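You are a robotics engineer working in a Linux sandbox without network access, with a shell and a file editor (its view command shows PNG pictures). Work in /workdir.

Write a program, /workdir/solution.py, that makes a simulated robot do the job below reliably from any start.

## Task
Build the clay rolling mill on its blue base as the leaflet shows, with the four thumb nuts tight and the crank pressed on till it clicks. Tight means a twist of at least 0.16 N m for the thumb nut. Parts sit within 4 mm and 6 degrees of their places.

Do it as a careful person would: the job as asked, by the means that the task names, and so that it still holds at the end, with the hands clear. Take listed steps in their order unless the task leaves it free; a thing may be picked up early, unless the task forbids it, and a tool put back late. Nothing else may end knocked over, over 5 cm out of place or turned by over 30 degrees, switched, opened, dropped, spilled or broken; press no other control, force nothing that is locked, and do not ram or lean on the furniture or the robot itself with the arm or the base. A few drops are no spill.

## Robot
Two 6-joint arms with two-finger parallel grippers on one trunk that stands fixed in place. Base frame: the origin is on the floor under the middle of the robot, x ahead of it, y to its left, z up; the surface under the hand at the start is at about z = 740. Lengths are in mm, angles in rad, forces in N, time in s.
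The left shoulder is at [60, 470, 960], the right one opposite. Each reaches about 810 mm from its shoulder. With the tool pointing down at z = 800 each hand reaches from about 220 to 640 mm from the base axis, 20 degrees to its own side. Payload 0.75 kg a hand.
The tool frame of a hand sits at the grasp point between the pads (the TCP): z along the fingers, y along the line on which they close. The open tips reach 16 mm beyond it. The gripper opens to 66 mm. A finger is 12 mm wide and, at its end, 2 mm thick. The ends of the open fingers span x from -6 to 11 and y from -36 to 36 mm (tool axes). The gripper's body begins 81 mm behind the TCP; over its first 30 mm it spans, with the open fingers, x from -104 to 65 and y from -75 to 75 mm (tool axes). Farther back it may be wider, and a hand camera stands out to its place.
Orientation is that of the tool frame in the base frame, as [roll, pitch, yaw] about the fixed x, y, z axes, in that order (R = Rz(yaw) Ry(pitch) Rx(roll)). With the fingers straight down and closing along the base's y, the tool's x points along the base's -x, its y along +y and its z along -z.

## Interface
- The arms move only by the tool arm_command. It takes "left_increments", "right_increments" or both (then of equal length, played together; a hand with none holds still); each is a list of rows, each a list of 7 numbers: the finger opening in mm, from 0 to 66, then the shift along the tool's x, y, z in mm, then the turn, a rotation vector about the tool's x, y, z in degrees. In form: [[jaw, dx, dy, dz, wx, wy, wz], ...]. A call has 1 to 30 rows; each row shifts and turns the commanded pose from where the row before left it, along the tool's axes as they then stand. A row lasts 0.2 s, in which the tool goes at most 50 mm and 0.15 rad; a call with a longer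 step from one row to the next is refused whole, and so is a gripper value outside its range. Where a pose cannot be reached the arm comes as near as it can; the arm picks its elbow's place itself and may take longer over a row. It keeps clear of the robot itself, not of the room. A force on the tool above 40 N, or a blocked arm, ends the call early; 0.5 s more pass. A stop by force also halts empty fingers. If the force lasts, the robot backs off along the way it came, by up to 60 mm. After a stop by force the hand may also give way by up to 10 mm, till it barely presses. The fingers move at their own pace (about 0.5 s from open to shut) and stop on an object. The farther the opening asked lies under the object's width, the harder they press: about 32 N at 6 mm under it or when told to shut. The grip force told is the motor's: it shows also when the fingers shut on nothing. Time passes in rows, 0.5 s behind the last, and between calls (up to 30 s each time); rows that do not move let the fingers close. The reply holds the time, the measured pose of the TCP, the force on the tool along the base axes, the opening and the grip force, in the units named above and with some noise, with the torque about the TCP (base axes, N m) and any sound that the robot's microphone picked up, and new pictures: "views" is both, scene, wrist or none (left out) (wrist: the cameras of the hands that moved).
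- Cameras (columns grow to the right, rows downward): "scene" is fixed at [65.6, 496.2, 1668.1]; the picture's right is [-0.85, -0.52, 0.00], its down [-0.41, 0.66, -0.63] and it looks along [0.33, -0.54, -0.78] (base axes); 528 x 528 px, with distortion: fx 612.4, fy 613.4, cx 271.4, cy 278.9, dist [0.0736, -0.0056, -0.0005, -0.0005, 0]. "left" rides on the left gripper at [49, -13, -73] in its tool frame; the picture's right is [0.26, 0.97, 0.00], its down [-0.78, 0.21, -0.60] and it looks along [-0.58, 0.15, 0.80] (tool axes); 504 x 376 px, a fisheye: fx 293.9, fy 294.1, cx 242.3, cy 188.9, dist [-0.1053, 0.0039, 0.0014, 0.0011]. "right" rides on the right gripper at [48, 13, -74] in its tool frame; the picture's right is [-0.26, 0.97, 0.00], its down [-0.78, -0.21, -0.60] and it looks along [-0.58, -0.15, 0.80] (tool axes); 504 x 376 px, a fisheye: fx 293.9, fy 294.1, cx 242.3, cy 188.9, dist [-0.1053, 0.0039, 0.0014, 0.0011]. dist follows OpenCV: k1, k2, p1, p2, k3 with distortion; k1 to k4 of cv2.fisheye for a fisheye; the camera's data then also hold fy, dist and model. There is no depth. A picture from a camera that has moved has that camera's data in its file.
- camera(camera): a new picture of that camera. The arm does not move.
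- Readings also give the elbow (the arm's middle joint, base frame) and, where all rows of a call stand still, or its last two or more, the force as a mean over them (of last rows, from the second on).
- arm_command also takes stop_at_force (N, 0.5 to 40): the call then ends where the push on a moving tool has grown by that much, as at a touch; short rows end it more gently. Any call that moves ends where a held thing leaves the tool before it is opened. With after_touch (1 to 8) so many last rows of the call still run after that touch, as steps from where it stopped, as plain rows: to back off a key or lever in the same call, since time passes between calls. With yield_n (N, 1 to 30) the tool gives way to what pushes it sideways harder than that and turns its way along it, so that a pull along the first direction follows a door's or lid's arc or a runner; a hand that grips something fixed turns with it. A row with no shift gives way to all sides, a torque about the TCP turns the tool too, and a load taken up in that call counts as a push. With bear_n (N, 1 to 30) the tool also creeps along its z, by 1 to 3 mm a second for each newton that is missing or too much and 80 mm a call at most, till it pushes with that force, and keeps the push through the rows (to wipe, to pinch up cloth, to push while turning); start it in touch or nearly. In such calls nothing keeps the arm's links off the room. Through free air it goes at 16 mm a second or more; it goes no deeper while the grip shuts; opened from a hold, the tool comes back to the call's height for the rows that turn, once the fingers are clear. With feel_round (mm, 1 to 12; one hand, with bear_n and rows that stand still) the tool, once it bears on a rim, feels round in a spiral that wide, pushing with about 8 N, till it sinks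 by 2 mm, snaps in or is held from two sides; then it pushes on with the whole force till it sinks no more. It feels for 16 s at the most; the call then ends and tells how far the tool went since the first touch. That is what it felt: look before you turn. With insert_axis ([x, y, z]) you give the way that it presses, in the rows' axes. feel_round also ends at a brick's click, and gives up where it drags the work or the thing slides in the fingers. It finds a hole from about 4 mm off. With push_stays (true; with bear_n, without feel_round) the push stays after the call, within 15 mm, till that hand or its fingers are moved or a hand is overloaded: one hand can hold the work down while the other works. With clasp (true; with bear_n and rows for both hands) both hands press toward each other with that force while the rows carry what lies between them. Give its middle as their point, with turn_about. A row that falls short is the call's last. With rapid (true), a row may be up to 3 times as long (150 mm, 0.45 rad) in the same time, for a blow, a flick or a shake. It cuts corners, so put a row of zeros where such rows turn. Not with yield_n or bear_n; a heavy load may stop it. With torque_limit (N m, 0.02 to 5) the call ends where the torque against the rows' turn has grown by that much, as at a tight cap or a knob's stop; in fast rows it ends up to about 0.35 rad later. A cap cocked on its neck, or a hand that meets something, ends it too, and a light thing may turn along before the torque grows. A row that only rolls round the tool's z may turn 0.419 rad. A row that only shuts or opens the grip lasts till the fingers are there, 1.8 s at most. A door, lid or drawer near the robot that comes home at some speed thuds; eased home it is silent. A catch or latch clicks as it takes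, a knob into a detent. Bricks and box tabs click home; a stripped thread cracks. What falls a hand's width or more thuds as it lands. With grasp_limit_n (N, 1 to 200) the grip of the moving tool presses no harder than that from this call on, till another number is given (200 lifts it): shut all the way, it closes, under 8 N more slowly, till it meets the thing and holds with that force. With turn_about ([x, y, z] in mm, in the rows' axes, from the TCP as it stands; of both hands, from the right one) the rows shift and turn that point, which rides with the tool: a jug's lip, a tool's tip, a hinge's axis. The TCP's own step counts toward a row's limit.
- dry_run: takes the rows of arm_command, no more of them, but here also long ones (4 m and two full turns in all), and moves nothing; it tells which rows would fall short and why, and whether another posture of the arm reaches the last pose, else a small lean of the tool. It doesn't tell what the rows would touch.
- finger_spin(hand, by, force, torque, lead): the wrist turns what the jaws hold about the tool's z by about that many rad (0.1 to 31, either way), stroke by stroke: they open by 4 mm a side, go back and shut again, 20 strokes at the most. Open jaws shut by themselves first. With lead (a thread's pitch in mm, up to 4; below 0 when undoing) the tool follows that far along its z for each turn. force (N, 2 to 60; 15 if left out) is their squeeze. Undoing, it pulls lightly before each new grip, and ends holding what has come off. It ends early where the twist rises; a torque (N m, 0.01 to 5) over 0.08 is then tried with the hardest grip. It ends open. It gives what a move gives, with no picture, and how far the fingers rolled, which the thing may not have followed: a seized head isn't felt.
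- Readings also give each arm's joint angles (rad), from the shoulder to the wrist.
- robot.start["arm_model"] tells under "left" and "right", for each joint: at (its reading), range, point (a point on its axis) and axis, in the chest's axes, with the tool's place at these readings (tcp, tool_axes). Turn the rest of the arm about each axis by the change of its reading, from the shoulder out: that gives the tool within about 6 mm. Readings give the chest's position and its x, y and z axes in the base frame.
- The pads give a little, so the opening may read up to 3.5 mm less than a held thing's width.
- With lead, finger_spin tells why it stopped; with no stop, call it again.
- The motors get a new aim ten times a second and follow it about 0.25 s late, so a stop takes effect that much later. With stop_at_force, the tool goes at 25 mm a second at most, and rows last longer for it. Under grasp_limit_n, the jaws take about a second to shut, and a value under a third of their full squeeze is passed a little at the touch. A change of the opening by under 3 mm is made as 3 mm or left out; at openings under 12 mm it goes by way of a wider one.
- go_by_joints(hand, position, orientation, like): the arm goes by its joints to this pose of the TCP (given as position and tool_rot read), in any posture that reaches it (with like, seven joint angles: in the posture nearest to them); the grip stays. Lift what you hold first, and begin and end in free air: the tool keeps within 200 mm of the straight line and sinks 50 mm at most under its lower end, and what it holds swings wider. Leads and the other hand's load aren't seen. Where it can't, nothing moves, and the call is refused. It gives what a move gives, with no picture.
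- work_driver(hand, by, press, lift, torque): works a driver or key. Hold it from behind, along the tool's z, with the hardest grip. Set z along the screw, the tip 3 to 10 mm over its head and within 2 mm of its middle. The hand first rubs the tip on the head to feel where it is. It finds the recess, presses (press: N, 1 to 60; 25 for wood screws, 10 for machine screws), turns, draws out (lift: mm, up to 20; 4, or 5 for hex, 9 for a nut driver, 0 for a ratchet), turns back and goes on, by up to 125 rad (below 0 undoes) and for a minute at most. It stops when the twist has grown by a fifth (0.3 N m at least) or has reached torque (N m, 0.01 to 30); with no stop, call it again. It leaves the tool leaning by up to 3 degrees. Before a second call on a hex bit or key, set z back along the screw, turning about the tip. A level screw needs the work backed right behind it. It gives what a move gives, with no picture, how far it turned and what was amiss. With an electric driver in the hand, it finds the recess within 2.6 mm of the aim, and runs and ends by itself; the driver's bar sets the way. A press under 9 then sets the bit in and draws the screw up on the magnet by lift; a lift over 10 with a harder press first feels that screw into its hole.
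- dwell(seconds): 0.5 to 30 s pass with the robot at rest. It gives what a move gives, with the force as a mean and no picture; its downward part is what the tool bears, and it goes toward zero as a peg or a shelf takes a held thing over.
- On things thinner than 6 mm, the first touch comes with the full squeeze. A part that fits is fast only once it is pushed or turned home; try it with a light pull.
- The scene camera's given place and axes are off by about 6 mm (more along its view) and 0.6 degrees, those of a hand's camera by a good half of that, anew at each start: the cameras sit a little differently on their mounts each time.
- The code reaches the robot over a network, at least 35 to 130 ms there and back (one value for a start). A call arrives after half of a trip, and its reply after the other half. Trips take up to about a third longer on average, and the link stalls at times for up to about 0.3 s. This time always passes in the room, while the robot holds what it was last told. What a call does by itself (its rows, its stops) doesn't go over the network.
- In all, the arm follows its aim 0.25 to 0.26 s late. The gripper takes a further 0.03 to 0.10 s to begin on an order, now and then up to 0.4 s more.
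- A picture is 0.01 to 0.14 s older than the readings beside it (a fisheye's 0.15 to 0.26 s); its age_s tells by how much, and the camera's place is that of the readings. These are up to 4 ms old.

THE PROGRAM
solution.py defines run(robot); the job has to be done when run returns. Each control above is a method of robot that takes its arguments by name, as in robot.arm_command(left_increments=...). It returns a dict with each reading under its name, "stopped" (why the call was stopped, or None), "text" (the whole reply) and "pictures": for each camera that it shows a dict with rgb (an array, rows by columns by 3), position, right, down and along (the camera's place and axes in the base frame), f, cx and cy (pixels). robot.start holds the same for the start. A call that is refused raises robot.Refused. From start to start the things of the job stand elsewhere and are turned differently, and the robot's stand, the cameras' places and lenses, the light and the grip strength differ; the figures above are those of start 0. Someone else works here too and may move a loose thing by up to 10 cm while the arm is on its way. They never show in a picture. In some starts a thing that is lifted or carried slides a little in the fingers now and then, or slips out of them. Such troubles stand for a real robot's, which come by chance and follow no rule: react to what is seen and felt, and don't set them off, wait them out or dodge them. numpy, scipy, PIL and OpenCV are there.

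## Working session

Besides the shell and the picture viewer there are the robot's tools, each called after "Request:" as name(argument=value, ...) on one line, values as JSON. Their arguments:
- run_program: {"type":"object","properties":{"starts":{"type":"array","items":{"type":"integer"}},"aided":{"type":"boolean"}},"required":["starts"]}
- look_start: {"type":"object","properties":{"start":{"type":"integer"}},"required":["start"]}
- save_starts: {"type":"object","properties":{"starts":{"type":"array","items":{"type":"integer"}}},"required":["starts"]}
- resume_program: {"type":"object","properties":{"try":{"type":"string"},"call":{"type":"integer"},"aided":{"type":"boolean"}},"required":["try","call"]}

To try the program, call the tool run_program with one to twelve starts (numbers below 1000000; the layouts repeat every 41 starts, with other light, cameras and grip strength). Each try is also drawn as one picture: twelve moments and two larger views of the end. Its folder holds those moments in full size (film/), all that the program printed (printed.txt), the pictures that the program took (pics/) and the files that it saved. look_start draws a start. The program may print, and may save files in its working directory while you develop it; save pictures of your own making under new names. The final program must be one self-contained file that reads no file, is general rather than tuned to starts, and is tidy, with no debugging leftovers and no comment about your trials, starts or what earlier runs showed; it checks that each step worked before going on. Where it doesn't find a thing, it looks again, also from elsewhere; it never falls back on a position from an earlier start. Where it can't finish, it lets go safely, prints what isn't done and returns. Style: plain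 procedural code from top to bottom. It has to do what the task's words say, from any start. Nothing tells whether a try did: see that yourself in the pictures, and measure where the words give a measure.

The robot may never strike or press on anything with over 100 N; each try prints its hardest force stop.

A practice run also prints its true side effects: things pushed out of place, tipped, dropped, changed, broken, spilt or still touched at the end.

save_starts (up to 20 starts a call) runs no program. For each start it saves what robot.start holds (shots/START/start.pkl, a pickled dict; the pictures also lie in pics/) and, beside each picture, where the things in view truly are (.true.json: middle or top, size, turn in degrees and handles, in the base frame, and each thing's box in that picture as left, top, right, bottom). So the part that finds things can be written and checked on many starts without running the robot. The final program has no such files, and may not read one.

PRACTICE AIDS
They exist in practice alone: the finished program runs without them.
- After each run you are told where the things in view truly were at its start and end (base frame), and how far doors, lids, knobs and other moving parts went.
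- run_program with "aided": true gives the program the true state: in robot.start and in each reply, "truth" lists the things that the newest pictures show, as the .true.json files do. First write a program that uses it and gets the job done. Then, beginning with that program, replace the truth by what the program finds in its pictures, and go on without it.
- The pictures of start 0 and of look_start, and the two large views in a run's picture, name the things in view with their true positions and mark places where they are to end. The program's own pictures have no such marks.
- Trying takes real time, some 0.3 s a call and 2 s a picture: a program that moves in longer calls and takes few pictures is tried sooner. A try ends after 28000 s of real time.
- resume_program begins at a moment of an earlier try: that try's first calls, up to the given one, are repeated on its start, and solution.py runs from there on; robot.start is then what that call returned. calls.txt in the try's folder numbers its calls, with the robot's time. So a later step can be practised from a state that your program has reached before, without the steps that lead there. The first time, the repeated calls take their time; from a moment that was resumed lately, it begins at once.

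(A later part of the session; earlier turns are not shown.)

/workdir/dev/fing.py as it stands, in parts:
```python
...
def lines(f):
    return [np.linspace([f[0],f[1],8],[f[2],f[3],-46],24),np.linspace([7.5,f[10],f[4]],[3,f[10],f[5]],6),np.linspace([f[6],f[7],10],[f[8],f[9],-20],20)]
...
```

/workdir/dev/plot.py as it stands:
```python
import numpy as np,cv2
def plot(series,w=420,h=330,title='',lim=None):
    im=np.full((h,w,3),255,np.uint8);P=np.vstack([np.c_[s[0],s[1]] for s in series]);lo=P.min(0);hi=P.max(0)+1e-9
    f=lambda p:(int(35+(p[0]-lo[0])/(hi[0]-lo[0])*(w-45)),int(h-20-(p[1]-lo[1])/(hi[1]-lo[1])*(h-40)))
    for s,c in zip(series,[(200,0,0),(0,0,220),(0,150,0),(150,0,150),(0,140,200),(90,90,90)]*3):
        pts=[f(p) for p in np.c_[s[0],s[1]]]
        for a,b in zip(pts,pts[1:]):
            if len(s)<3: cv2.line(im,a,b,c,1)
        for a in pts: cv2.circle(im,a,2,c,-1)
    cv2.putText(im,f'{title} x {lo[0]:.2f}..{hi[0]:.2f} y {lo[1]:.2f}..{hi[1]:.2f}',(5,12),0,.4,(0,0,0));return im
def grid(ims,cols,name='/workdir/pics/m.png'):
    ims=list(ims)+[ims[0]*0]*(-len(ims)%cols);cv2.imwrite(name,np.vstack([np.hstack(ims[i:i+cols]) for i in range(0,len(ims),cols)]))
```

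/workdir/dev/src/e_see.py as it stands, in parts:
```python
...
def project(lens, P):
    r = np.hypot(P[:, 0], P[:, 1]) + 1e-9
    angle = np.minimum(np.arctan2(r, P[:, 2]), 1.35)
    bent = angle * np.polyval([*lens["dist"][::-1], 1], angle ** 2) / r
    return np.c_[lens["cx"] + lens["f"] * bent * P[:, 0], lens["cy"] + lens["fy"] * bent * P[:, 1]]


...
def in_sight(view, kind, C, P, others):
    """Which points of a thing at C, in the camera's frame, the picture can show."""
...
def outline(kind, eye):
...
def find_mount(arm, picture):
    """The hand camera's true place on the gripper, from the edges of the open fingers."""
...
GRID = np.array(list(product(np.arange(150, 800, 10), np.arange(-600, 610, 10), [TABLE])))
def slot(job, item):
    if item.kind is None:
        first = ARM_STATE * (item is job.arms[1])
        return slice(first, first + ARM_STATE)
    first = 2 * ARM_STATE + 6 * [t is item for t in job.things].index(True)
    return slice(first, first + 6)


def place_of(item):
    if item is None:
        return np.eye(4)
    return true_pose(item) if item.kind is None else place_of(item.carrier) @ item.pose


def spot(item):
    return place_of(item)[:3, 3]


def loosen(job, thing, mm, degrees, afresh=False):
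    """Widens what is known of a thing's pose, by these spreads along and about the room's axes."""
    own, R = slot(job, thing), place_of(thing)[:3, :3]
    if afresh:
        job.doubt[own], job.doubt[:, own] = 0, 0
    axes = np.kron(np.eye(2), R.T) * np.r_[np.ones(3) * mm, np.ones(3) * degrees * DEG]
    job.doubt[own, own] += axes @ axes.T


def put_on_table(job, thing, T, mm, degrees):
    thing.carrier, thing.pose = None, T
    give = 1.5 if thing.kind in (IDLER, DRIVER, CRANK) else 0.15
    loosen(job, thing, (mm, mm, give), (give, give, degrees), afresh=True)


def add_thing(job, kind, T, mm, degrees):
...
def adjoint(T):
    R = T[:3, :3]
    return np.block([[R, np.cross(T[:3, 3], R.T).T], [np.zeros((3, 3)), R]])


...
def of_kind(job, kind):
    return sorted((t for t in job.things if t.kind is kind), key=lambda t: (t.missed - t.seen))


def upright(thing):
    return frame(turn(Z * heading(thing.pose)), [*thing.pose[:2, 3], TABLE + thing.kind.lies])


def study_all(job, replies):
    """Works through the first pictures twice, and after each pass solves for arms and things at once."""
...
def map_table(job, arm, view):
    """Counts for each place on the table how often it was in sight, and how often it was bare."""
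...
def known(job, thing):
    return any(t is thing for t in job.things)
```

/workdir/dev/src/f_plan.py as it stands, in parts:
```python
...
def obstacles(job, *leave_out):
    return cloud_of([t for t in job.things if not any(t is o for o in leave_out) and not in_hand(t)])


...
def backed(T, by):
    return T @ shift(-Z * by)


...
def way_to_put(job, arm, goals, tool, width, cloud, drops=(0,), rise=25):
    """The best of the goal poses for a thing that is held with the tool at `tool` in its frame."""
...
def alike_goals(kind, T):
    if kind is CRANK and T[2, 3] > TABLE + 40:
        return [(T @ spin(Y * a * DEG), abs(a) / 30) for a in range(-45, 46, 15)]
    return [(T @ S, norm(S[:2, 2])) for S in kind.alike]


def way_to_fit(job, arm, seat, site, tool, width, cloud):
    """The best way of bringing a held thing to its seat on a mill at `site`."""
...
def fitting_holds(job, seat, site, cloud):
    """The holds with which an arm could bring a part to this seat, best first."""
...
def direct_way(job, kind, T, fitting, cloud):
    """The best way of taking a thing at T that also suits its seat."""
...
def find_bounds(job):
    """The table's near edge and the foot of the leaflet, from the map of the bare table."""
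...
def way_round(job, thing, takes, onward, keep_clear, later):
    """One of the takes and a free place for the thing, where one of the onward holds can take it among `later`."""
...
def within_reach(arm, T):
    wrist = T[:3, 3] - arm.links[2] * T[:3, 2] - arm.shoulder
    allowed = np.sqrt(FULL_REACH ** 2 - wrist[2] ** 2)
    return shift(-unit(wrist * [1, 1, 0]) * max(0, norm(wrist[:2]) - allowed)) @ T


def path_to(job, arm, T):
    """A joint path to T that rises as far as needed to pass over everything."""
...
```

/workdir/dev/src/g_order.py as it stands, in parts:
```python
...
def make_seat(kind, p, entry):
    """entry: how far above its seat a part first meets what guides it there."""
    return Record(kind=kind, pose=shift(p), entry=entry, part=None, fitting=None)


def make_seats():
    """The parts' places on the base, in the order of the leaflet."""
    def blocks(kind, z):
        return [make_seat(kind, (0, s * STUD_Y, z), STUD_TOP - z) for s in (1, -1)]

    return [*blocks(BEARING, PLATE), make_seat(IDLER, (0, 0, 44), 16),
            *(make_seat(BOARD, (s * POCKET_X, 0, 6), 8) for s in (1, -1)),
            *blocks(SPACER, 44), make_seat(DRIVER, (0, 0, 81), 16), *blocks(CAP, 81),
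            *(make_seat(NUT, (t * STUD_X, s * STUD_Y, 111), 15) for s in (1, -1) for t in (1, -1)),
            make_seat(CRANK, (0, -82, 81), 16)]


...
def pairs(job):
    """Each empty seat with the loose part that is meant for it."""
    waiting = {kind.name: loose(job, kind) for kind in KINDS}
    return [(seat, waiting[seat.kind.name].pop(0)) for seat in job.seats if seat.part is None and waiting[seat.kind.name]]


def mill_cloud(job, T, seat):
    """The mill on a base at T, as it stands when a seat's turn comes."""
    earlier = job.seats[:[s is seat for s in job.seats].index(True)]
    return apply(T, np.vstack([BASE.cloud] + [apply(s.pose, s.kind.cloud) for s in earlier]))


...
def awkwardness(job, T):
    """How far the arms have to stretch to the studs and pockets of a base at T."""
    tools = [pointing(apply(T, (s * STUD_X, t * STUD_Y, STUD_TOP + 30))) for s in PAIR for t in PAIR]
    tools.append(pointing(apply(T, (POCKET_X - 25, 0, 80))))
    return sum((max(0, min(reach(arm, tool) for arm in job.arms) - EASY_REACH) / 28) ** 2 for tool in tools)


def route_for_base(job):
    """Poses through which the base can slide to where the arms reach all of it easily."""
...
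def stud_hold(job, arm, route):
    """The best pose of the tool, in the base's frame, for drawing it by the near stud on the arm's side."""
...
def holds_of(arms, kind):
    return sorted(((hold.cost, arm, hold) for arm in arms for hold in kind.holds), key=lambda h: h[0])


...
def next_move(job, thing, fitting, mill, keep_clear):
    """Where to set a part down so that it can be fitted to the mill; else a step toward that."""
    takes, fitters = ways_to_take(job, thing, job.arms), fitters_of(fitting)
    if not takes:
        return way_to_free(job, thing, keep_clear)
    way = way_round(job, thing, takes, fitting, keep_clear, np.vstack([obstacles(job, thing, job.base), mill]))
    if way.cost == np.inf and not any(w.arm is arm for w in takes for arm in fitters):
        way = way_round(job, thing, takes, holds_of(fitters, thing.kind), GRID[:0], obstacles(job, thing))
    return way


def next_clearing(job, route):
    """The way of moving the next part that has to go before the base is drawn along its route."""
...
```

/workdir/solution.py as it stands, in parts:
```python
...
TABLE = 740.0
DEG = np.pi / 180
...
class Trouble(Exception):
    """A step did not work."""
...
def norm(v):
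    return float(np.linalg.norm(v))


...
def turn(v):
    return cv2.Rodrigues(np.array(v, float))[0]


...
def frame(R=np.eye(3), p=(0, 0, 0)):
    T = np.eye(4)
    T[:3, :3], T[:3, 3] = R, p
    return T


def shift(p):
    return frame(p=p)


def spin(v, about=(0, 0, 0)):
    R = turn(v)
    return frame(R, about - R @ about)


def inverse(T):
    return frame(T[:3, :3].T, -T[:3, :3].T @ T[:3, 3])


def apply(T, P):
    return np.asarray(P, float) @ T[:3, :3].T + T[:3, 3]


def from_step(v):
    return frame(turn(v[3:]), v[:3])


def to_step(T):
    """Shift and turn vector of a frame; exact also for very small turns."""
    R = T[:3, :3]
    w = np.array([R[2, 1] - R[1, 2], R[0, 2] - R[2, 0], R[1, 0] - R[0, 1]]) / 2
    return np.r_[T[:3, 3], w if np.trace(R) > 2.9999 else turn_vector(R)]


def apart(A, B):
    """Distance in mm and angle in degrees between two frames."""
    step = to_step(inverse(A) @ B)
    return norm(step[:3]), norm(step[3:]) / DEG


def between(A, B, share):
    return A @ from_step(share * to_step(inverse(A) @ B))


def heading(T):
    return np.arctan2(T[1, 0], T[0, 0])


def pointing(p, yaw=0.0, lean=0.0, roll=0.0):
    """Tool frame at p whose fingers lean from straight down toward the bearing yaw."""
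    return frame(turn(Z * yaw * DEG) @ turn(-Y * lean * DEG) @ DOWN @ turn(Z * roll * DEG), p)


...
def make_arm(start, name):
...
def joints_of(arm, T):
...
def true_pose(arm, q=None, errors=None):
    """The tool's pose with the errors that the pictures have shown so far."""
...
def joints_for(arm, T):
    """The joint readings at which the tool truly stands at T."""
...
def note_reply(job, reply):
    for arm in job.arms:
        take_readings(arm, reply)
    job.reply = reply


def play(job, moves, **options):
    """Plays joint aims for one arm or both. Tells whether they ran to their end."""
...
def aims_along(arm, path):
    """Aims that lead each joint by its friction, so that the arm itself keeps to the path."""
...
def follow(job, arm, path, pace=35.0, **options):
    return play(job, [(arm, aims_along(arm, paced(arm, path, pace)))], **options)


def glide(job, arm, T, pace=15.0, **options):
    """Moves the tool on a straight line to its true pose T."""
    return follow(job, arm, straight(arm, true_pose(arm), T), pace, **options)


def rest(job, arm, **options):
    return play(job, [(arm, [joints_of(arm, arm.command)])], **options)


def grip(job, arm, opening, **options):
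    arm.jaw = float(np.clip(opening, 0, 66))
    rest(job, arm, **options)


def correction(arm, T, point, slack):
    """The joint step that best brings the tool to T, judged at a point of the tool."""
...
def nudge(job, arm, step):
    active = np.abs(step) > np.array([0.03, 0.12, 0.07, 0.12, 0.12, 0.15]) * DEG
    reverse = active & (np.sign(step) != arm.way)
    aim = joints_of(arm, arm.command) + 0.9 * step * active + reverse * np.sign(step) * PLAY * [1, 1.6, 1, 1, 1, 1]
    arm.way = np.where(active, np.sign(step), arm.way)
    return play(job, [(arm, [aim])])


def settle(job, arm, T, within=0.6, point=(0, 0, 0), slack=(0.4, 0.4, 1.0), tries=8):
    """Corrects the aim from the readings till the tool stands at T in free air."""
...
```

```bash
cd /workdir/dev; python3 - <<'E'
s=open('src/g_order.py').read()
s=s.replace("make_seat(CRANK, (0, -82, 81), 16)]","make_seat(CRANK, (0, -90, 81), 8)]")
s=s.replace('''        way = way_round(job, thing, takes, holds_of(fitters, thing.kind), GRID[:0], obstacles(job, thing))
    return way
''','''        way = way_round(job, thing, takes, holds_of(fitters, thing.kind), GRID[:0], obstacles(job, thing))
    if way.cost == np.inf and len(keep_clear):
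        way = way_round(job, thing, takes, holds_of(job.arms, thing.kind), keep_clear, obstacles(job, thing))
    return way
''')
open('src/g_order.py','w').write(s)
E
cat > src/h_hands.py <<'E'


# ---------------------------------------------------------------- looking, taking and setting down

# Where the left hand looks from at first: place, bearing and lean. The right hand does the same, mirrored.
SURVEY = [((300, 70, 965), -15, 0), ((390, 120, 965), -50, 5), ((400, 210, 960), 0, -10), ((270, 220, 945), 10, -10),
          ((260, 420, 945), 0, -10), ((420, 420, 950), 0, -10), ((520, 320, 960), -25, -10), ((450, 150, 965), -100, 10),
          ((330, 120, 930), 40, 10)]
PARKED = ((230, 400, 1000), 0, 0)


def sided(arm, p, yaw, lean):
    return pointing(np.multiply(p, (1, arm.side, 1)), arm.side * yaw, lean)


def swing(job, arm, T):
    """Moves by the joints to a pose high over the table."""
    follow(job, arm, np.linspace(arm.joints, joints_of(arm, T), 8)[1:])


def look(job, arm):
    rest(job, arm, views="wrist")
    view = study(job, arm, job.reply["pictures"][arm.name])
    map_table(job, arm, view)
    return view


def park(job, arm):
    if apart(arm.read, sided(arm, *PARKED))[0] > 60:
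        follow(job, arm, path_to(job, arm, sided(arm, *PARKED)))


def travel(job, arm, T, alone=True):
    """Brings the tool to T over the top of everything, with the other hand out of the way."""
    for other in job.arms:
        if alone and other is not arm:
            park(job, other)
    for _ in range(3):
        if follow(job, arm, path_to(job, arm, T), 35 if arm.held is None else 25):
            return
    raise Trouble(f"the {arm.name} arm is held up")


def survey(job):
    """Looks over the whole table with both hands' cameras."""
    replies = []
    swing(job, job.arms[1], sided(job.arms[1], *PARKED))
    for arm in job.arms:
        for pose in SURVEY:
            swing(job, arm, sided(arm, *pose))
            rest(job, arm, views="wrist")
            replies.append((arm, job.reply))
        swing(job, arm, sided(arm, *PARKED))
    study_all(job, replies)
    note_reply(job, job.reply)
    if not of_kind(job, BASE):
        raise Trouble("the base is not in sight")
    job.base = of_kind(job, BASE)[0]
    if abs(heading(job.base.pose)) > np.pi / 2:
        put_on_table(job, job.base, job.base.pose @ spin(Z * np.pi), 2, 1)
    rollers = of_kind(job, IDLER)[:1] + of_kind(job, DRIVER)[:1]
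    if len(rollers) == 2:
        middle = np.mean([spot(t) for t in rollers], 0)
        add_thing(job, REST, frame(upright(rollers[0])[:3, :3], [*middle[:2], TABLE]), 0, 0)
    find_bounds(job)


def just_seen(job, thing):
    return known(job, thing) and thing.seen_at == job.looks


def near_width(arm, width):
    return -4.5 < arm.gap - width < 2.5


def take(job, thing, way):
    """Takes a thing from the table. Tells whether it is in the hand."""
    arm, planned = way.arm, place_of(thing)
    arm.jaw = way.jaw
    for back in (65, 25):
        T = backed(place_of(thing) @ way.tool, back)
        if back > 25:
            travel(job, arm, T)
        else:
            glide(job, arm, T)
        look(job, arm)
        if not just_seen(job, thing) or apart(planned, place_of(thing))[0] > 8:
            return False
    T = place_of(thing) @ way.tool
    settle(job, arm, backed(T, 25), 1.2)
    if not (glide(job, arm, T, 8) and settle(job, arm, T, 1.0, slack=(0.5, 0.5, 0.6), tries=4)):
        glide(job, arm, backed(T, 65))
        return False
    off = to_step(inverse(true_pose(arm)) @ T) * [1, 0, 1, 0, 1, 0]
    grip(job, arm, 0)
    if not near_width(arm, way.hold.width):
        grip(job, arm, way.jaw)
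        glide(job, arm, backed(T, 65))
        return False
    thing.carrier, thing.pose, arm.held, arm.width = arm, from_step(off) @ way.held, thing, way.hold.width
    loosen_in_hand(job, arm, 1.5, 2, afresh=True)
    glide(job, arm, within_reach(arm, shift(Z * 30) @ T), 8)
    return check_hand(job, arm)


def loosen_in_hand(job, arm, mm, degrees, afresh=False):
    """A held thing is centred by the pads, but may slide along them and swivel between them."""
    loosen(job, arm.held, (mm, 0.25 * afresh, mm), (0.6 * afresh, degrees, 0.8 * afresh), afresh, true_pose(arm))


def check_hand(job, arm):
    """Takes a look, and finds anew how the thing sits in the fingers. Tells whether it is still there."""
    thing = arm.held
    loosen_in_hand(job, arm, 0.4, 0.7)
    look(job, arm)
    if not near_width(arm, arm.width):
        arm.held = None
        forget(job, thing)
        return False
    return True


def let_go(job, arm, opening, back=45):
    """Opens the fingers without a jerk and draws them back."""
    thing, T = arm.held, true_pose(arm)
    grip(job, arm, opening)
    arm.held = None
    put_on_table(job, thing, T @ thing.pose, 2, 2)
    glide(job, arm, backed(true_pose(arm), back), 10)


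def lower(job, arm, T, pace=6.0, extra=0.0):
    """Feeds the tool down to T, or `extra` farther if it can. Tells how far above T it has come to rest."""
    glide(job, arm, shift(-Z * extra) @ T, pace)
    for _ in range(2):
        short = true_pose(arm)[2, 3] - T[2, 3]
        if short > 1:
            nudge(job, arm, correction(arm, shift(Z * max(0, short - 5)) @ T, np.zeros(3), (0.5, 0.5, 0.5))[0])
    return true_pose(arm)[2, 3] - T[2, 3]


def set_down(job, arm, goal):
    """Stands the held thing on the table."""
    thing = arm.held
    way = way_to_put(job, arm, alike_goals(thing.kind, goal), inverse(thing.pose), arm.width + 6, obstacles(job))
    goal = way.goal if way.cost < np.inf else goal
    travel(job, arm, within_reach(arm, shift(Z * 20) @ goal @ inverse(thing.pose)))
    if not check_hand(job, arm):
        return
    T = goal @ inverse(thing.pose)
    settle(job, arm, shift(Z * 12) @ T, 2, tries=3)
    lower(job, arm, T, extra=1.5)
    let_go(job, arm, arm.width + 10)
    put_on_table(job, thing, frame(goal[:3, :3], [*spot(thing)[:2], goal[2, 3]]), 2, 3)
    look(job, arm)


def move_part(job, way):
    way.thing.moves += 1
    if take(job, way.thing, way.take):
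        set_down(job, way.take.arm, way.goal)
E
cat > src/i_task.py <<'E'


# ---------------------------------------------------------------- the job

def both_to(job, poses, pace=6.0):
    """Moves both tools at once, in step, on straight lines."""
    count = int(max(apart(arm.aim, T)[0] for arm, T in zip(job.arms, poses)) / pace) + 1
    moves = []
    for arm, T in zip(job.arms, poses):
        path = [joints_for(arm, between(arm.aim, T, (k + 1) / count)) for k in range(count)]
        moves.append((arm, aims_along(arm, path)))
        arm.aim = T
    return play(job, moves)


def draw_base(job, route):
    """Takes the base by its two near studs and slides it along the route."""
    holds = [stud_hold(job, arm, route) for arm in job.arms]
    if any(hold is None for hold in holds):
        raise Trouble("the hands cannot get at the base's studs")
    for arm, hold in zip(job.arms, holds):
        arm.jaw = 26.0
        travel(job, arm, backed(place_of(job.base) @ hold, 75), alone=arm is job.arms[0])
        look(job, arm)
        if not just_seen(job, job.base) or apart(route[0], place_of(job.base))[0] > 15:
            return
        glide(job, arm, backed(place_of(job.base) @ hold, 40))
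        settle(job, arm, backed(place_of(job.base) @ hold, 40), 1.5)
        glide(job, arm, place_of(job.base) @ hold, 8)
        settle(job, arm, place_of(job.base) @ hold, 1.0)
    for arm in job.arms:
        grip(job, arm, 0)
        arm.aim = true_pose(arm)
    if all(near_width(arm, 8) for arm in job.arms):
        aimed = here = upright(job.base)
        holds = [inverse(here) @ true_pose(arm) for arm in job.arms]
        for goal in route[1:]:
            for _ in range(9):
                miss = goal[:3, 3] - here[:3, 3]
                if norm(miss) < 4 and abs(heading(here)) < 1.5 * DEG or apart(aimed, here)[0] > 45:
                    break
                aimed = shift(miss * min(1, 45 / norm(miss))) @ aimed @ spin(-0.6 * Z * heading(here))
                ended = both_to(job, [aimed @ hold for hold in holds])
                left, right = (true_pose(arm)[:3, 3] for arm in job.arms)
                across = [holds[0][:3, 3] - holds[1][:3, 3], left - right]
                R = turn(Z * np.diff([np.arctan2(v[1], v[0]) for v in across])[0])
                middle = (left + right - R @ (holds[0][:3, 3] + holds[1][:3, 3])) / 2
                here = frame(R, [*middle[:2], TABLE])
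                if not ended:
                    aimed = here
                    for arm in job.arms:
                        arm.aim = true_pose(arm)
        both_to(job, [true_pose(arm) for arm in job.arms])
        put_on_table(job, job.base, here, 5, 3)
    for arm in job.arms:
        grip(job, arm, 26)
    for arm in job.arms:
        glide(job, arm, backed(true_pose(arm), 75))
        look(job, arm)
    for arm in job.arms:
        park(job, arm)


def bring_base_near(job):
    """Clears a lane and draws the base to where both hands can work on it upright."""
    for _ in range(3):
        route = route_for_base(job)
        if awkwardness(job, upright(job.base)) < awkwardness(job, route[-1]) + 1.5:
            return
        for _ in range(14):
            way = next_clearing(job, route)
            if way is None:
                break
            move_part(job, way)
        draw_base(job, route)


def fit_part(job, arm, seat):
    """Brings the held part to its seat and leaves it there."""
    thing = arm.held
    way = way_to_fit(job, arm, seat, place_of(job.base), inverse(thing.pose), arm.width, obstacles(job))
    if way.cost == np.inf:
        raise Trouble("no way to fit")
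    goal = inverse(place_of(job.base)) @ way.goal
    out = -Y if seat.kind is CRANK else Z

    def tool_at(distance_out):
        return place_of(job.base) @ shift(out * distance_out) @ goal @ inverse(thing.pose)

    travel(job, arm, tool_at(seat.entry + 22))
    if not check_hand(job, arm):
        return
    for attempt in range(5):
        glide(job, arm, tool_at(seat.entry + 5), 8)
        settle(job, arm, tool_at(seat.entry + 5), 1.0, thing.pose[:3, 3])
        if not check_hand(job, arm):
            return
        settle(job, arm, tool_at(seat.entry + 4), 0.4, thing.pose[:3, 3])
        depth = max(way.drop, seat.entry - 14) if seat.kind is not NUT else 9
        if lower(job, arm, tool_at(depth), 3) < 3.5:
            break
    else:
        raise Trouble(f"the {seat.kind.name} does not go in")
    while depth > way.drop and seat.kind is not NUT:
        depth = max(way.drop, depth - 30)
        lower(job, arm, tool_at(depth), 8)
    if seat.kind in (NUT, CRANK):
        raise Trouble("experiment")
    let_go(job, arm, arm.width + 5, 25)
    seat_part(job, seat, thing, goal)
    glide(job, arm, shift(Z * 30) @ true_pose(arm))
    look(job, arm)


def seat_part(job, seat, thing, goal):
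    seat.part, thing.carrier, thing.pose = thing, job.base, goal
    loosen(job, thing, 0.7, 0.7, afresh=True)


def fill_seat(job, seat):
    for _ in range(8):
        if seat.part is not None:
            return
        thing = next((part for own, part in pairs(job) if own is seat), None)
        if thing is None:
            raise Trouble(f"no {seat.kind.name} is in sight")
        site, cloud = place_of(job.base), obstacles(job, thing)
        fitting = fitting_holds(job, seat, site, cloud)
        way = direct_way(job, seat.kind, place_of(thing), fitting, cloud)
        if way.cost == np.inf:
            way = next_move(job, thing, fitting, mill_cloud(job, site, seat), GRID[:0])
            if way.cost == np.inf:
                raise Trouble(f"no hand gets hold of the {seat.kind.name}")
            move_part(job, way)
        elif take(job, thing, way):
            fit_part(job, way.arm, seat)
    raise Trouble(f"the {seat.kind.name} could not be fitted")


def begin(robot):
    arms = [make_arm(robot.start, name) for name in ("left", "right")]
    for arm in arms:
        arm.mount = find_mount(arm, robot.start["pictures"][arm.name])
    return Record(robot=robot, arms=arms, seats=make_seats(), things=[], base=None, count=0, looks=0,
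                  watched=np.zeros(len(GRID)), bare=np.zeros(len(GRID)))


def run(robot):
    job = begin(robot)
    try:
        survey(job)
        bring_base_near(job)
        for seat in job.seats:
            fill_seat(job, seat)
    except Trouble as trouble:
        print("Not finished:", trouble)
E
python3 - <<'E'
s=open('/workdir/dev/src/e_see.py').read()
s=s.replace('''def loosen(job, thing, mm, degrees, afresh=False):
    """Widens what is known of a thing's pose, by these spreads along and about the room's axes."""
    own, R = slot(job, thing), place_of(thing)[:3, :3]
    if afresh:
        job.doubt[own], job.doubt[:, own] = 0, 0
    axes = np.kron(np.eye(2), R.T) * np.r_[np.ones(3) * mm, np.ones(3) * degrees * DEG]
''','''def loosen(job, thing, mm, degrees, afresh=False, axes=None):
    """Widens what is known of a thing's pose, by these spreads along and about the room's axes or the given ones."""
    own, T = slot(job, thing), place_of(thing)
    if afresh:
        job.doubt[own], job.doubt[:, own] = 0, 0
    axes = adjoint(inverse(T) @ (shift(T[:3, 3]) if axes is None else axes))
    axes = axes * np.r_[np.ones(3) * mm, np.ones(3) * degrees * DEG]
''')
open('/workdir/dev/src/e_see.py','w').write(s)
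E
cat > tail.py <<'E'


# ================================================================ DEV ONLY
import pickle, sys, time, os, traceback, functools
np.set_printoptions(suppress=True, linewidth=200, precision=1)
DEV = Record(calls=0, job=None, depth=0, t0=time.time(), clock=0, truth=[])
ALLKINDS = {k.name: k for k in KINDS + [REST]}
NAMES = {'rolling mill base': BASE, 'bearing block': BEARING, 'spacer block': SPACER, 'cap block': CAP, 'idle roller': IDLER, 'drive roller': DRIVER, 'feed board': BOARD, 'thumb nut': NUT, 'hand crank': CRANK, 'roller rest': REST}
def say(*a):
    print(f'[{DEV.calls:4d}]' + '  ' * DEV.depth, *a, file=DEV.out, flush=True)
class Spy:
    def __init__(s, robot): s.r = robot; s.start = robot.start
    def __getattr__(s, n):
        f = getattr(s.r, n)
        def g(**kw):
            DEV.calls += 1
            r = f(**kw); DEV.clock = r.get('clock', DEV.clock)
            if r.get('truth'): DEV.truth = r['truth']['things'] if isinstance(r['truth'], dict) else r['truth']
            extra = [l for l in r['text'].split('\n') if l.strip() and not l.startswith(('clock', 'left_', 'right_', 'chest', 'It is shown', 'picture', 'Picture'))]
            if r.get('stopped') or n != 'arm_command' or 'sound' in r['text'] or 'heard' in r['text']: say('!!', n, 'stopped:', r.get('stopped'), '|', ' / '.join(extra)[:500])
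            DEV.trace.append((DEV.calls, n, {k: v for k, v in kw.items() if 'incr' not in k}, {k: v for k, v in r.items() if k not in ('pictures', 'truth')}))
            return r
        return g
class Pk(pickle.Pickler):
    def persistent_id(s, o):
        if isinstance(o, Spy): return 'robot'
        if isinstance(o, Record) and ALLKINDS.get(getattr(o, 'name', None)) is o: return o.name
class Up(pickle.Unpickler):
    def persistent_load(s, i): return DEV.robot if i == 'robot' else ALLKINDS[i]
def slim(job):
    j = Record(**vars(job)); j.reply = {k: v for k, v in job.reply.items() if k != 'pictures'}; return j
def checkpoint(job, label):
    with open(f'ck_{DEV.calls}.pkl', 'wb') as f: Pk(f).dump(slim(job))
    say('CHECKPOINT', label, f'clock {DEV.clock:.0f} real {time.time()-DEV.t0:.0f}')
def brief(v):
    if isinstance(v, Record):
        if hasattr(v, 'joints'): return v.name
        if hasattr(v, 'carrier'): return f'{v.kind.name}#{v.number}@{spot(v).round()}'
        if hasattr(v, 'entry'): return f'seat:{v.kind.name}{v.pose[:3,3]}'
        if hasattr(v, 'hold'): return f'way({v.arm.name} c{v.cost:.1f} lean{v.hold.lean} at{v.hold.tool[:3,3]} jaw{v.jaw})'
        if hasattr(v, 'take'): return f'move({brief(v.thing)} c{v.cost:.1f} to {v.goal[:3,3].round()})'
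        return ''
    if isinstance(v, np.ndarray): return str(v[:3, 3] if v.shape == (4, 4) else v if v.size < 8 else '')
    if isinstance(v, list): return '[' + ' '.join(map(brief, v[:3])) + ']'
    return f'{v:.1f}' if isinstance(v, float) else str(v)
def traced(name, ck=False, after=None, quiet=False):
    f = globals().get(name)
    if f is None: return
    def g(job, *a, **kw):
        if ck and hasattr(job, 'reply') and not (name == 'fill_seat' and a[0].part is not None): checkpoint(job, name)
        if not quiet: say(name, *map(brief, a))
        DEV.depth += 1
        try: r = f(job, *a, **kw)
        finally: DEV.depth -= 1
        if after: after(r, job, *a, **kw)
        elif r is not None: say(name, '->', brief(r))
        return r
    globals()[name] = g
def overlay(job, view, arm, sc=1.5):
    im = cv2.resize((255 * (view.lens['rgb'][:, :, ::-1] / 255.) ** .75).astype(np.uint8), None, fx=sc, fy=sc, interpolation=cv2.INTER_CUBIC)
    cam = inverse(true_pose(arm) @ arm.mount); sc_ = [(t, cam @ place_of(t)) for t in job.things]
    for t, C in sc_:
        if C[2, 3] < -50 or norm(C[:3, 3]) > 420: continue
        e = outline(t.kind, inverse(C)[:3, 3]); e = e[in_sight(view, t.kind, C, e[:, :3], [(o.kind, inverse(D)) for o, D in sc_ if o is not t and norm(D[:3, 3] - C[:3, 3]) < 200])]
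        if len(e):
            for q in project(view.lens, apply(C, e[:, :3])): cv2.circle(im, tuple(np.round(((q + .5) * sc - .5) * 4).astype(int)), 3, (255, 0, 255) if t.seen_at == job.looks else (0, 255, 255), -1, cv2.LINE_AA, 2)
    return im[::-1, ::-1]
def after_look(view, job, arm):
    cv2.imwrite(f'v{DEV.calls:04d}.jpg', overlay(job, view, arm), [1, 85])
    near = [(t, r) for t, r in view.fits if r.range < 230 or t is job.base]
    say('look', arm.name[0], f'gap{arm.gap:.1f}', ' '.join(f'{t.kind.name[:3]}{t.number}:{r.share:.1f}/{r.support:.1f}/s{r.surprise:.1f}' for t, r in near), *([f'HELD {"" if just_seen(job, arm.held) else "UNSEEN"}', to_step(arm.held.pose)[:3]] if arm.held else []))
def after_settle(r, job, arm, T, within=0.6, point=(0, 0, 0), *a, **kw):
    m = correction(arm, T, point, (1, 1, 1))[1]; say('settle', r, m[:3], m[3:] / DEG, 'F', np.array(job.reply[arm.name + '_contact_force']))
def after_lower(r, job, arm, T, *a, **kw):
    m = correction(arm, T, (0, 0, 0), (1, 1, 1))[1]; say('lower', T[:3, 3], 'miss', m[:3], m[3:] / DEG, 'F', np.array(job.reply[arm.name + '_contact_force']))
def after_grip(r, job, arm, *a, **kw): say('grip', arm.name[0], a[0], 'gap', arm.gap, 'force', job.reply[arm.name + '_finger_force'])
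_study = study
def study(job, arm, picture):
    if job.base is not None:
        with open(f's{DEV.calls:04d}.pkl', 'wb') as f: Pk(f).dump((slim(job), arm.name, picture, DEV.truth))
    return _study(job, arm, picture)
_forget = forget
def forget(job, thing):
    if job.base is not None and thing.seen: say('FORGET', brief(thing))
    _forget(job, thing)
def dev_wrap():
    for n in ('bring_base_near', 'move_part', 'draw_base', 'fill_seat', 'fit_part', 'tighten', 'press_crank'): traced(n, True)
    for n in ('take', 'set_down', 'let_go', 'both_to', 'search', 'finish', 'stand_up'): traced(n)
    traced('look', after=after_look, quiet=True); traced('settle', after=after_settle, quiet=True); traced('lower', after=after_lower, quiet=True); traced('grip', after=after_grip, quiet=True)
_run, _begin, _survey = run, begin, survey
def run(robot):
    global begin, survey
    DEV.out = open('out.txt', 'w'); DEV.robot = Spy(robot); DEV.trace = []; dev_wrap()
    try:
        if RESUME:
            job = Up(open(f'/workdir/runs/{RESUME[0]}/ck_{RESUME[1]}.pkl', 'rb')).load(); DEV.calls = RESUME[1]
            if 'left_position' in robot.start: note_reply(job, robot.start)
            begin, survey = (lambda r: job), (lambda j: None)
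            if 'experiment' in globals(): return experiment(job)
        _run(DEV.robot)
    except Exception:
        say(traceback.format_exc()); print('CRASH', traceback.format_exc()[-600:])
    finally:
        say('END', f'clock {DEV.clock:.0f} real {time.time()-DEV.t0:.0f}'); pickle.dump(DEV.trace, open('trace.pkl', 'wb'))
E
cat > mk.sh <<'E'
#!/bin/bash
# mk.sh [try call [experiment.py]]
cd /workdir/dev; cat src/[a-y]*.py tail.py > ../solution.py
if [ -n "$1" ]; then echo "RESUME=('$1',$2)" >> ../solution.py; else echo "RESUME=None" >> ../solution.py; fi
if [ -n "$3" ]; then cat $3 >> ../solution.py; fi
python3 -m py_compile ../solution.py
E
chmod +x mk.sh; ./mk.sh
```

```text
(no output)
```

Request:
run_program(starts=[0,3], aided=true)

```text
start 0: the program ran to its end; ended at 416 s after 242 calls; force stops 0; side effects: none; picture: runs/015_start0/film.png
truly, at the start (base frame, mm): bearing block middle [292.0, 139.0, 755.0], turned 178.0 degrees; bearing block middle [290.0, -286.0, 755.0], turned 168.0 degrees; spacer block middle [401.0, 319.0, 758.0], turned -88.0 degrees; spacer block middle [371.0, -201.0, 758.0], turned 78.0 degrees; cap block middle [309.0, 289.0, 755.0], turned 143.0 degrees; cap block middle [337.0, -55.0, 755.0], turned 106.0 degrees; idle roller middle [494.0, 278.0, 762.0], turned 165.0 degrees; drive roller middle [558.0, 250.0, 762.0], turned 164.0 degrees; feed board middle [567.0, -173.0, 775.0], turned -64.0 degrees; feed board middle [648.0, -304.0, 775.0], turned -137.0 degrees; thumb nut middle [416.0, -88.0, 749.0], turned 15.0 degrees; thumb nut middle [353.0, 101.0, 749.0], turned -135.0 degrees; thumb nut middle [412.0, 195.0, 749.0], turned -102.0 degrees; thumb nut middle [445.0, -147.0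, 749.0], turned 15.0 degrees; hand crank middle [484.0, -323.0, 751.0], turned -16.0 degrees; rolling mill base middle [470.0, 50.0, 803.0], turned -90.0 degrees
truly, at the end (base frame, mm): bearing block middle [336.0, 96.0, 771.0], turned -88.0 degrees; bearing block middle [339.0, -36.0, 771.0], turned 92.0 degrees; spacer block middle [401.0, 319.0, 758.0], turned -88.0 degrees; spacer block middle [371.0, -201.0, 758.0], turned 78.0 degrees; cap block middle [309.0, 289.0, 755.0], turned 143.0 degrees; cap block middle [339.0, -140.0, 755.0], turned 90.0 degrees; idle roller middle [494.0, 278.0, 762.0], turned 165.0 degrees; drive roller middle [558.0, 250.0, 762.0], turned 164.0 degrees; feed board middle [567.0, -173.0, 775.0], turned -64.0 degrees; feed board middle [648.0, -304.0, 775.0], turned -137.0 degrees; thumb nut middle [416.0, -88.0, 749.0], turned 15.0 degrees; thumb nut middle [342.0, 198.0, 749.0], turned -126.0 degrees; thumb nut middle [412.0, 195.0, 749.0], turned -102.0 degrees; thumb nut middle [445.0, -147.0, 749.0], turned 15.0 degrees; hand crank middle [484.0, -323.0, 751.0], turned -16.0 degrees; roller rest middle [527.0, 269.0, 746.0], turned -105.0 degrees
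Not finished: the idle roller could not be fitted

start 3: the program ran to its end; ended at 280 s after 160 calls; force stops 0; side effects: none; picture: runs/015_start3/film.png
truly, at the start (base frame, mm): bearing block middle [343.0, 196.0, 755.0], turned 79.0 degrees; bearing block middle [502.0, -350.0, 755.0], turned -118.0 degrees; spacer block middle [343.0, 381.0, 758.0], turned 32.0 degrees; spacer block middle [315.0, -320.0, 758.0], turned -13.0 degrees; cap block middle [595.0, 278.0, 755.0], turned -174.0 degrees; cap block middle [613.0, -50.0, 755.0], turned -168.0 degrees; idle roller middle [447.0, 323.0, 762.0], turned 168.0 degrees; drive roller middle [513.0, 298.0, 762.0], turned 167.0 degrees; feed board middle [508.0, -138.0, 775.0], turned -62.0 degrees; feed board middle [543.0, -276.0, 775.0], turned 0.0 degrees; thumb nut middle [310.0, -31.0, 749.0], turned -45.0 degrees; thumb nut middle [342.0, 281.0, 749.0], turned -83.0 degrees; thumb nut middle [396.0, -181.0, 749.0], turned 81.0 degrees; thumb nut middle [400.0, -82.0, 749.0], turned 127.0 degrees; hand crank middle [399.0, -293.0, 751.0], turned -24.0 degrees; rolling mill base middle [470.0, 50.0, 803.0], turned -90.0 degrees
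truly, at the end (base frame, mm): bearing block middle [334.0, 103.0, 771.0], turned 92.0 degrees; bearing block middle [338.0, -29.0, 771.0], turned 91.0 degrees; spacer block middle [343.0, 381.0, 758.0], turned 32.0 degrees; spacer block middle [315.0, -320.0, 758.0], turned -13.0 degrees; cap block middle [595.0, 278.0, 755.0], turned -174.0 degrees; cap block middle [613.0, -50.0, 755.0], turned -168.0 degrees; idle roller middle [447.0, 323.0, 762.0], turned 168.0 degrees; drive roller middle [513.0, 298.0, 762.0], turned 167.0 degrees; feed board middle [508.0, -138.0, 775.0], turned -62.0 degrees; feed board middle [543.0, -276.0, 775.0], turned 0.0 degrees; thumb nut middle [437.0, 193.0, 749.0], turned -8.0 degrees; thumb nut middle [342.0, 281.0, 749.0], turned -83.0 degrees; thumb nut middle [396.0, -181.0, 749.0], turned 81.0 degrees; thumb nut middle [400.0, -82.0, 749.0], turned 127.0 degrees; hand crank middle [399.0, -293.0, 751.0], turned -24.0 degrees; roller rest middle [481.0, 316.0, 746.0], turned -103.0 degrees
Not finished: no idle roller is in sight
```

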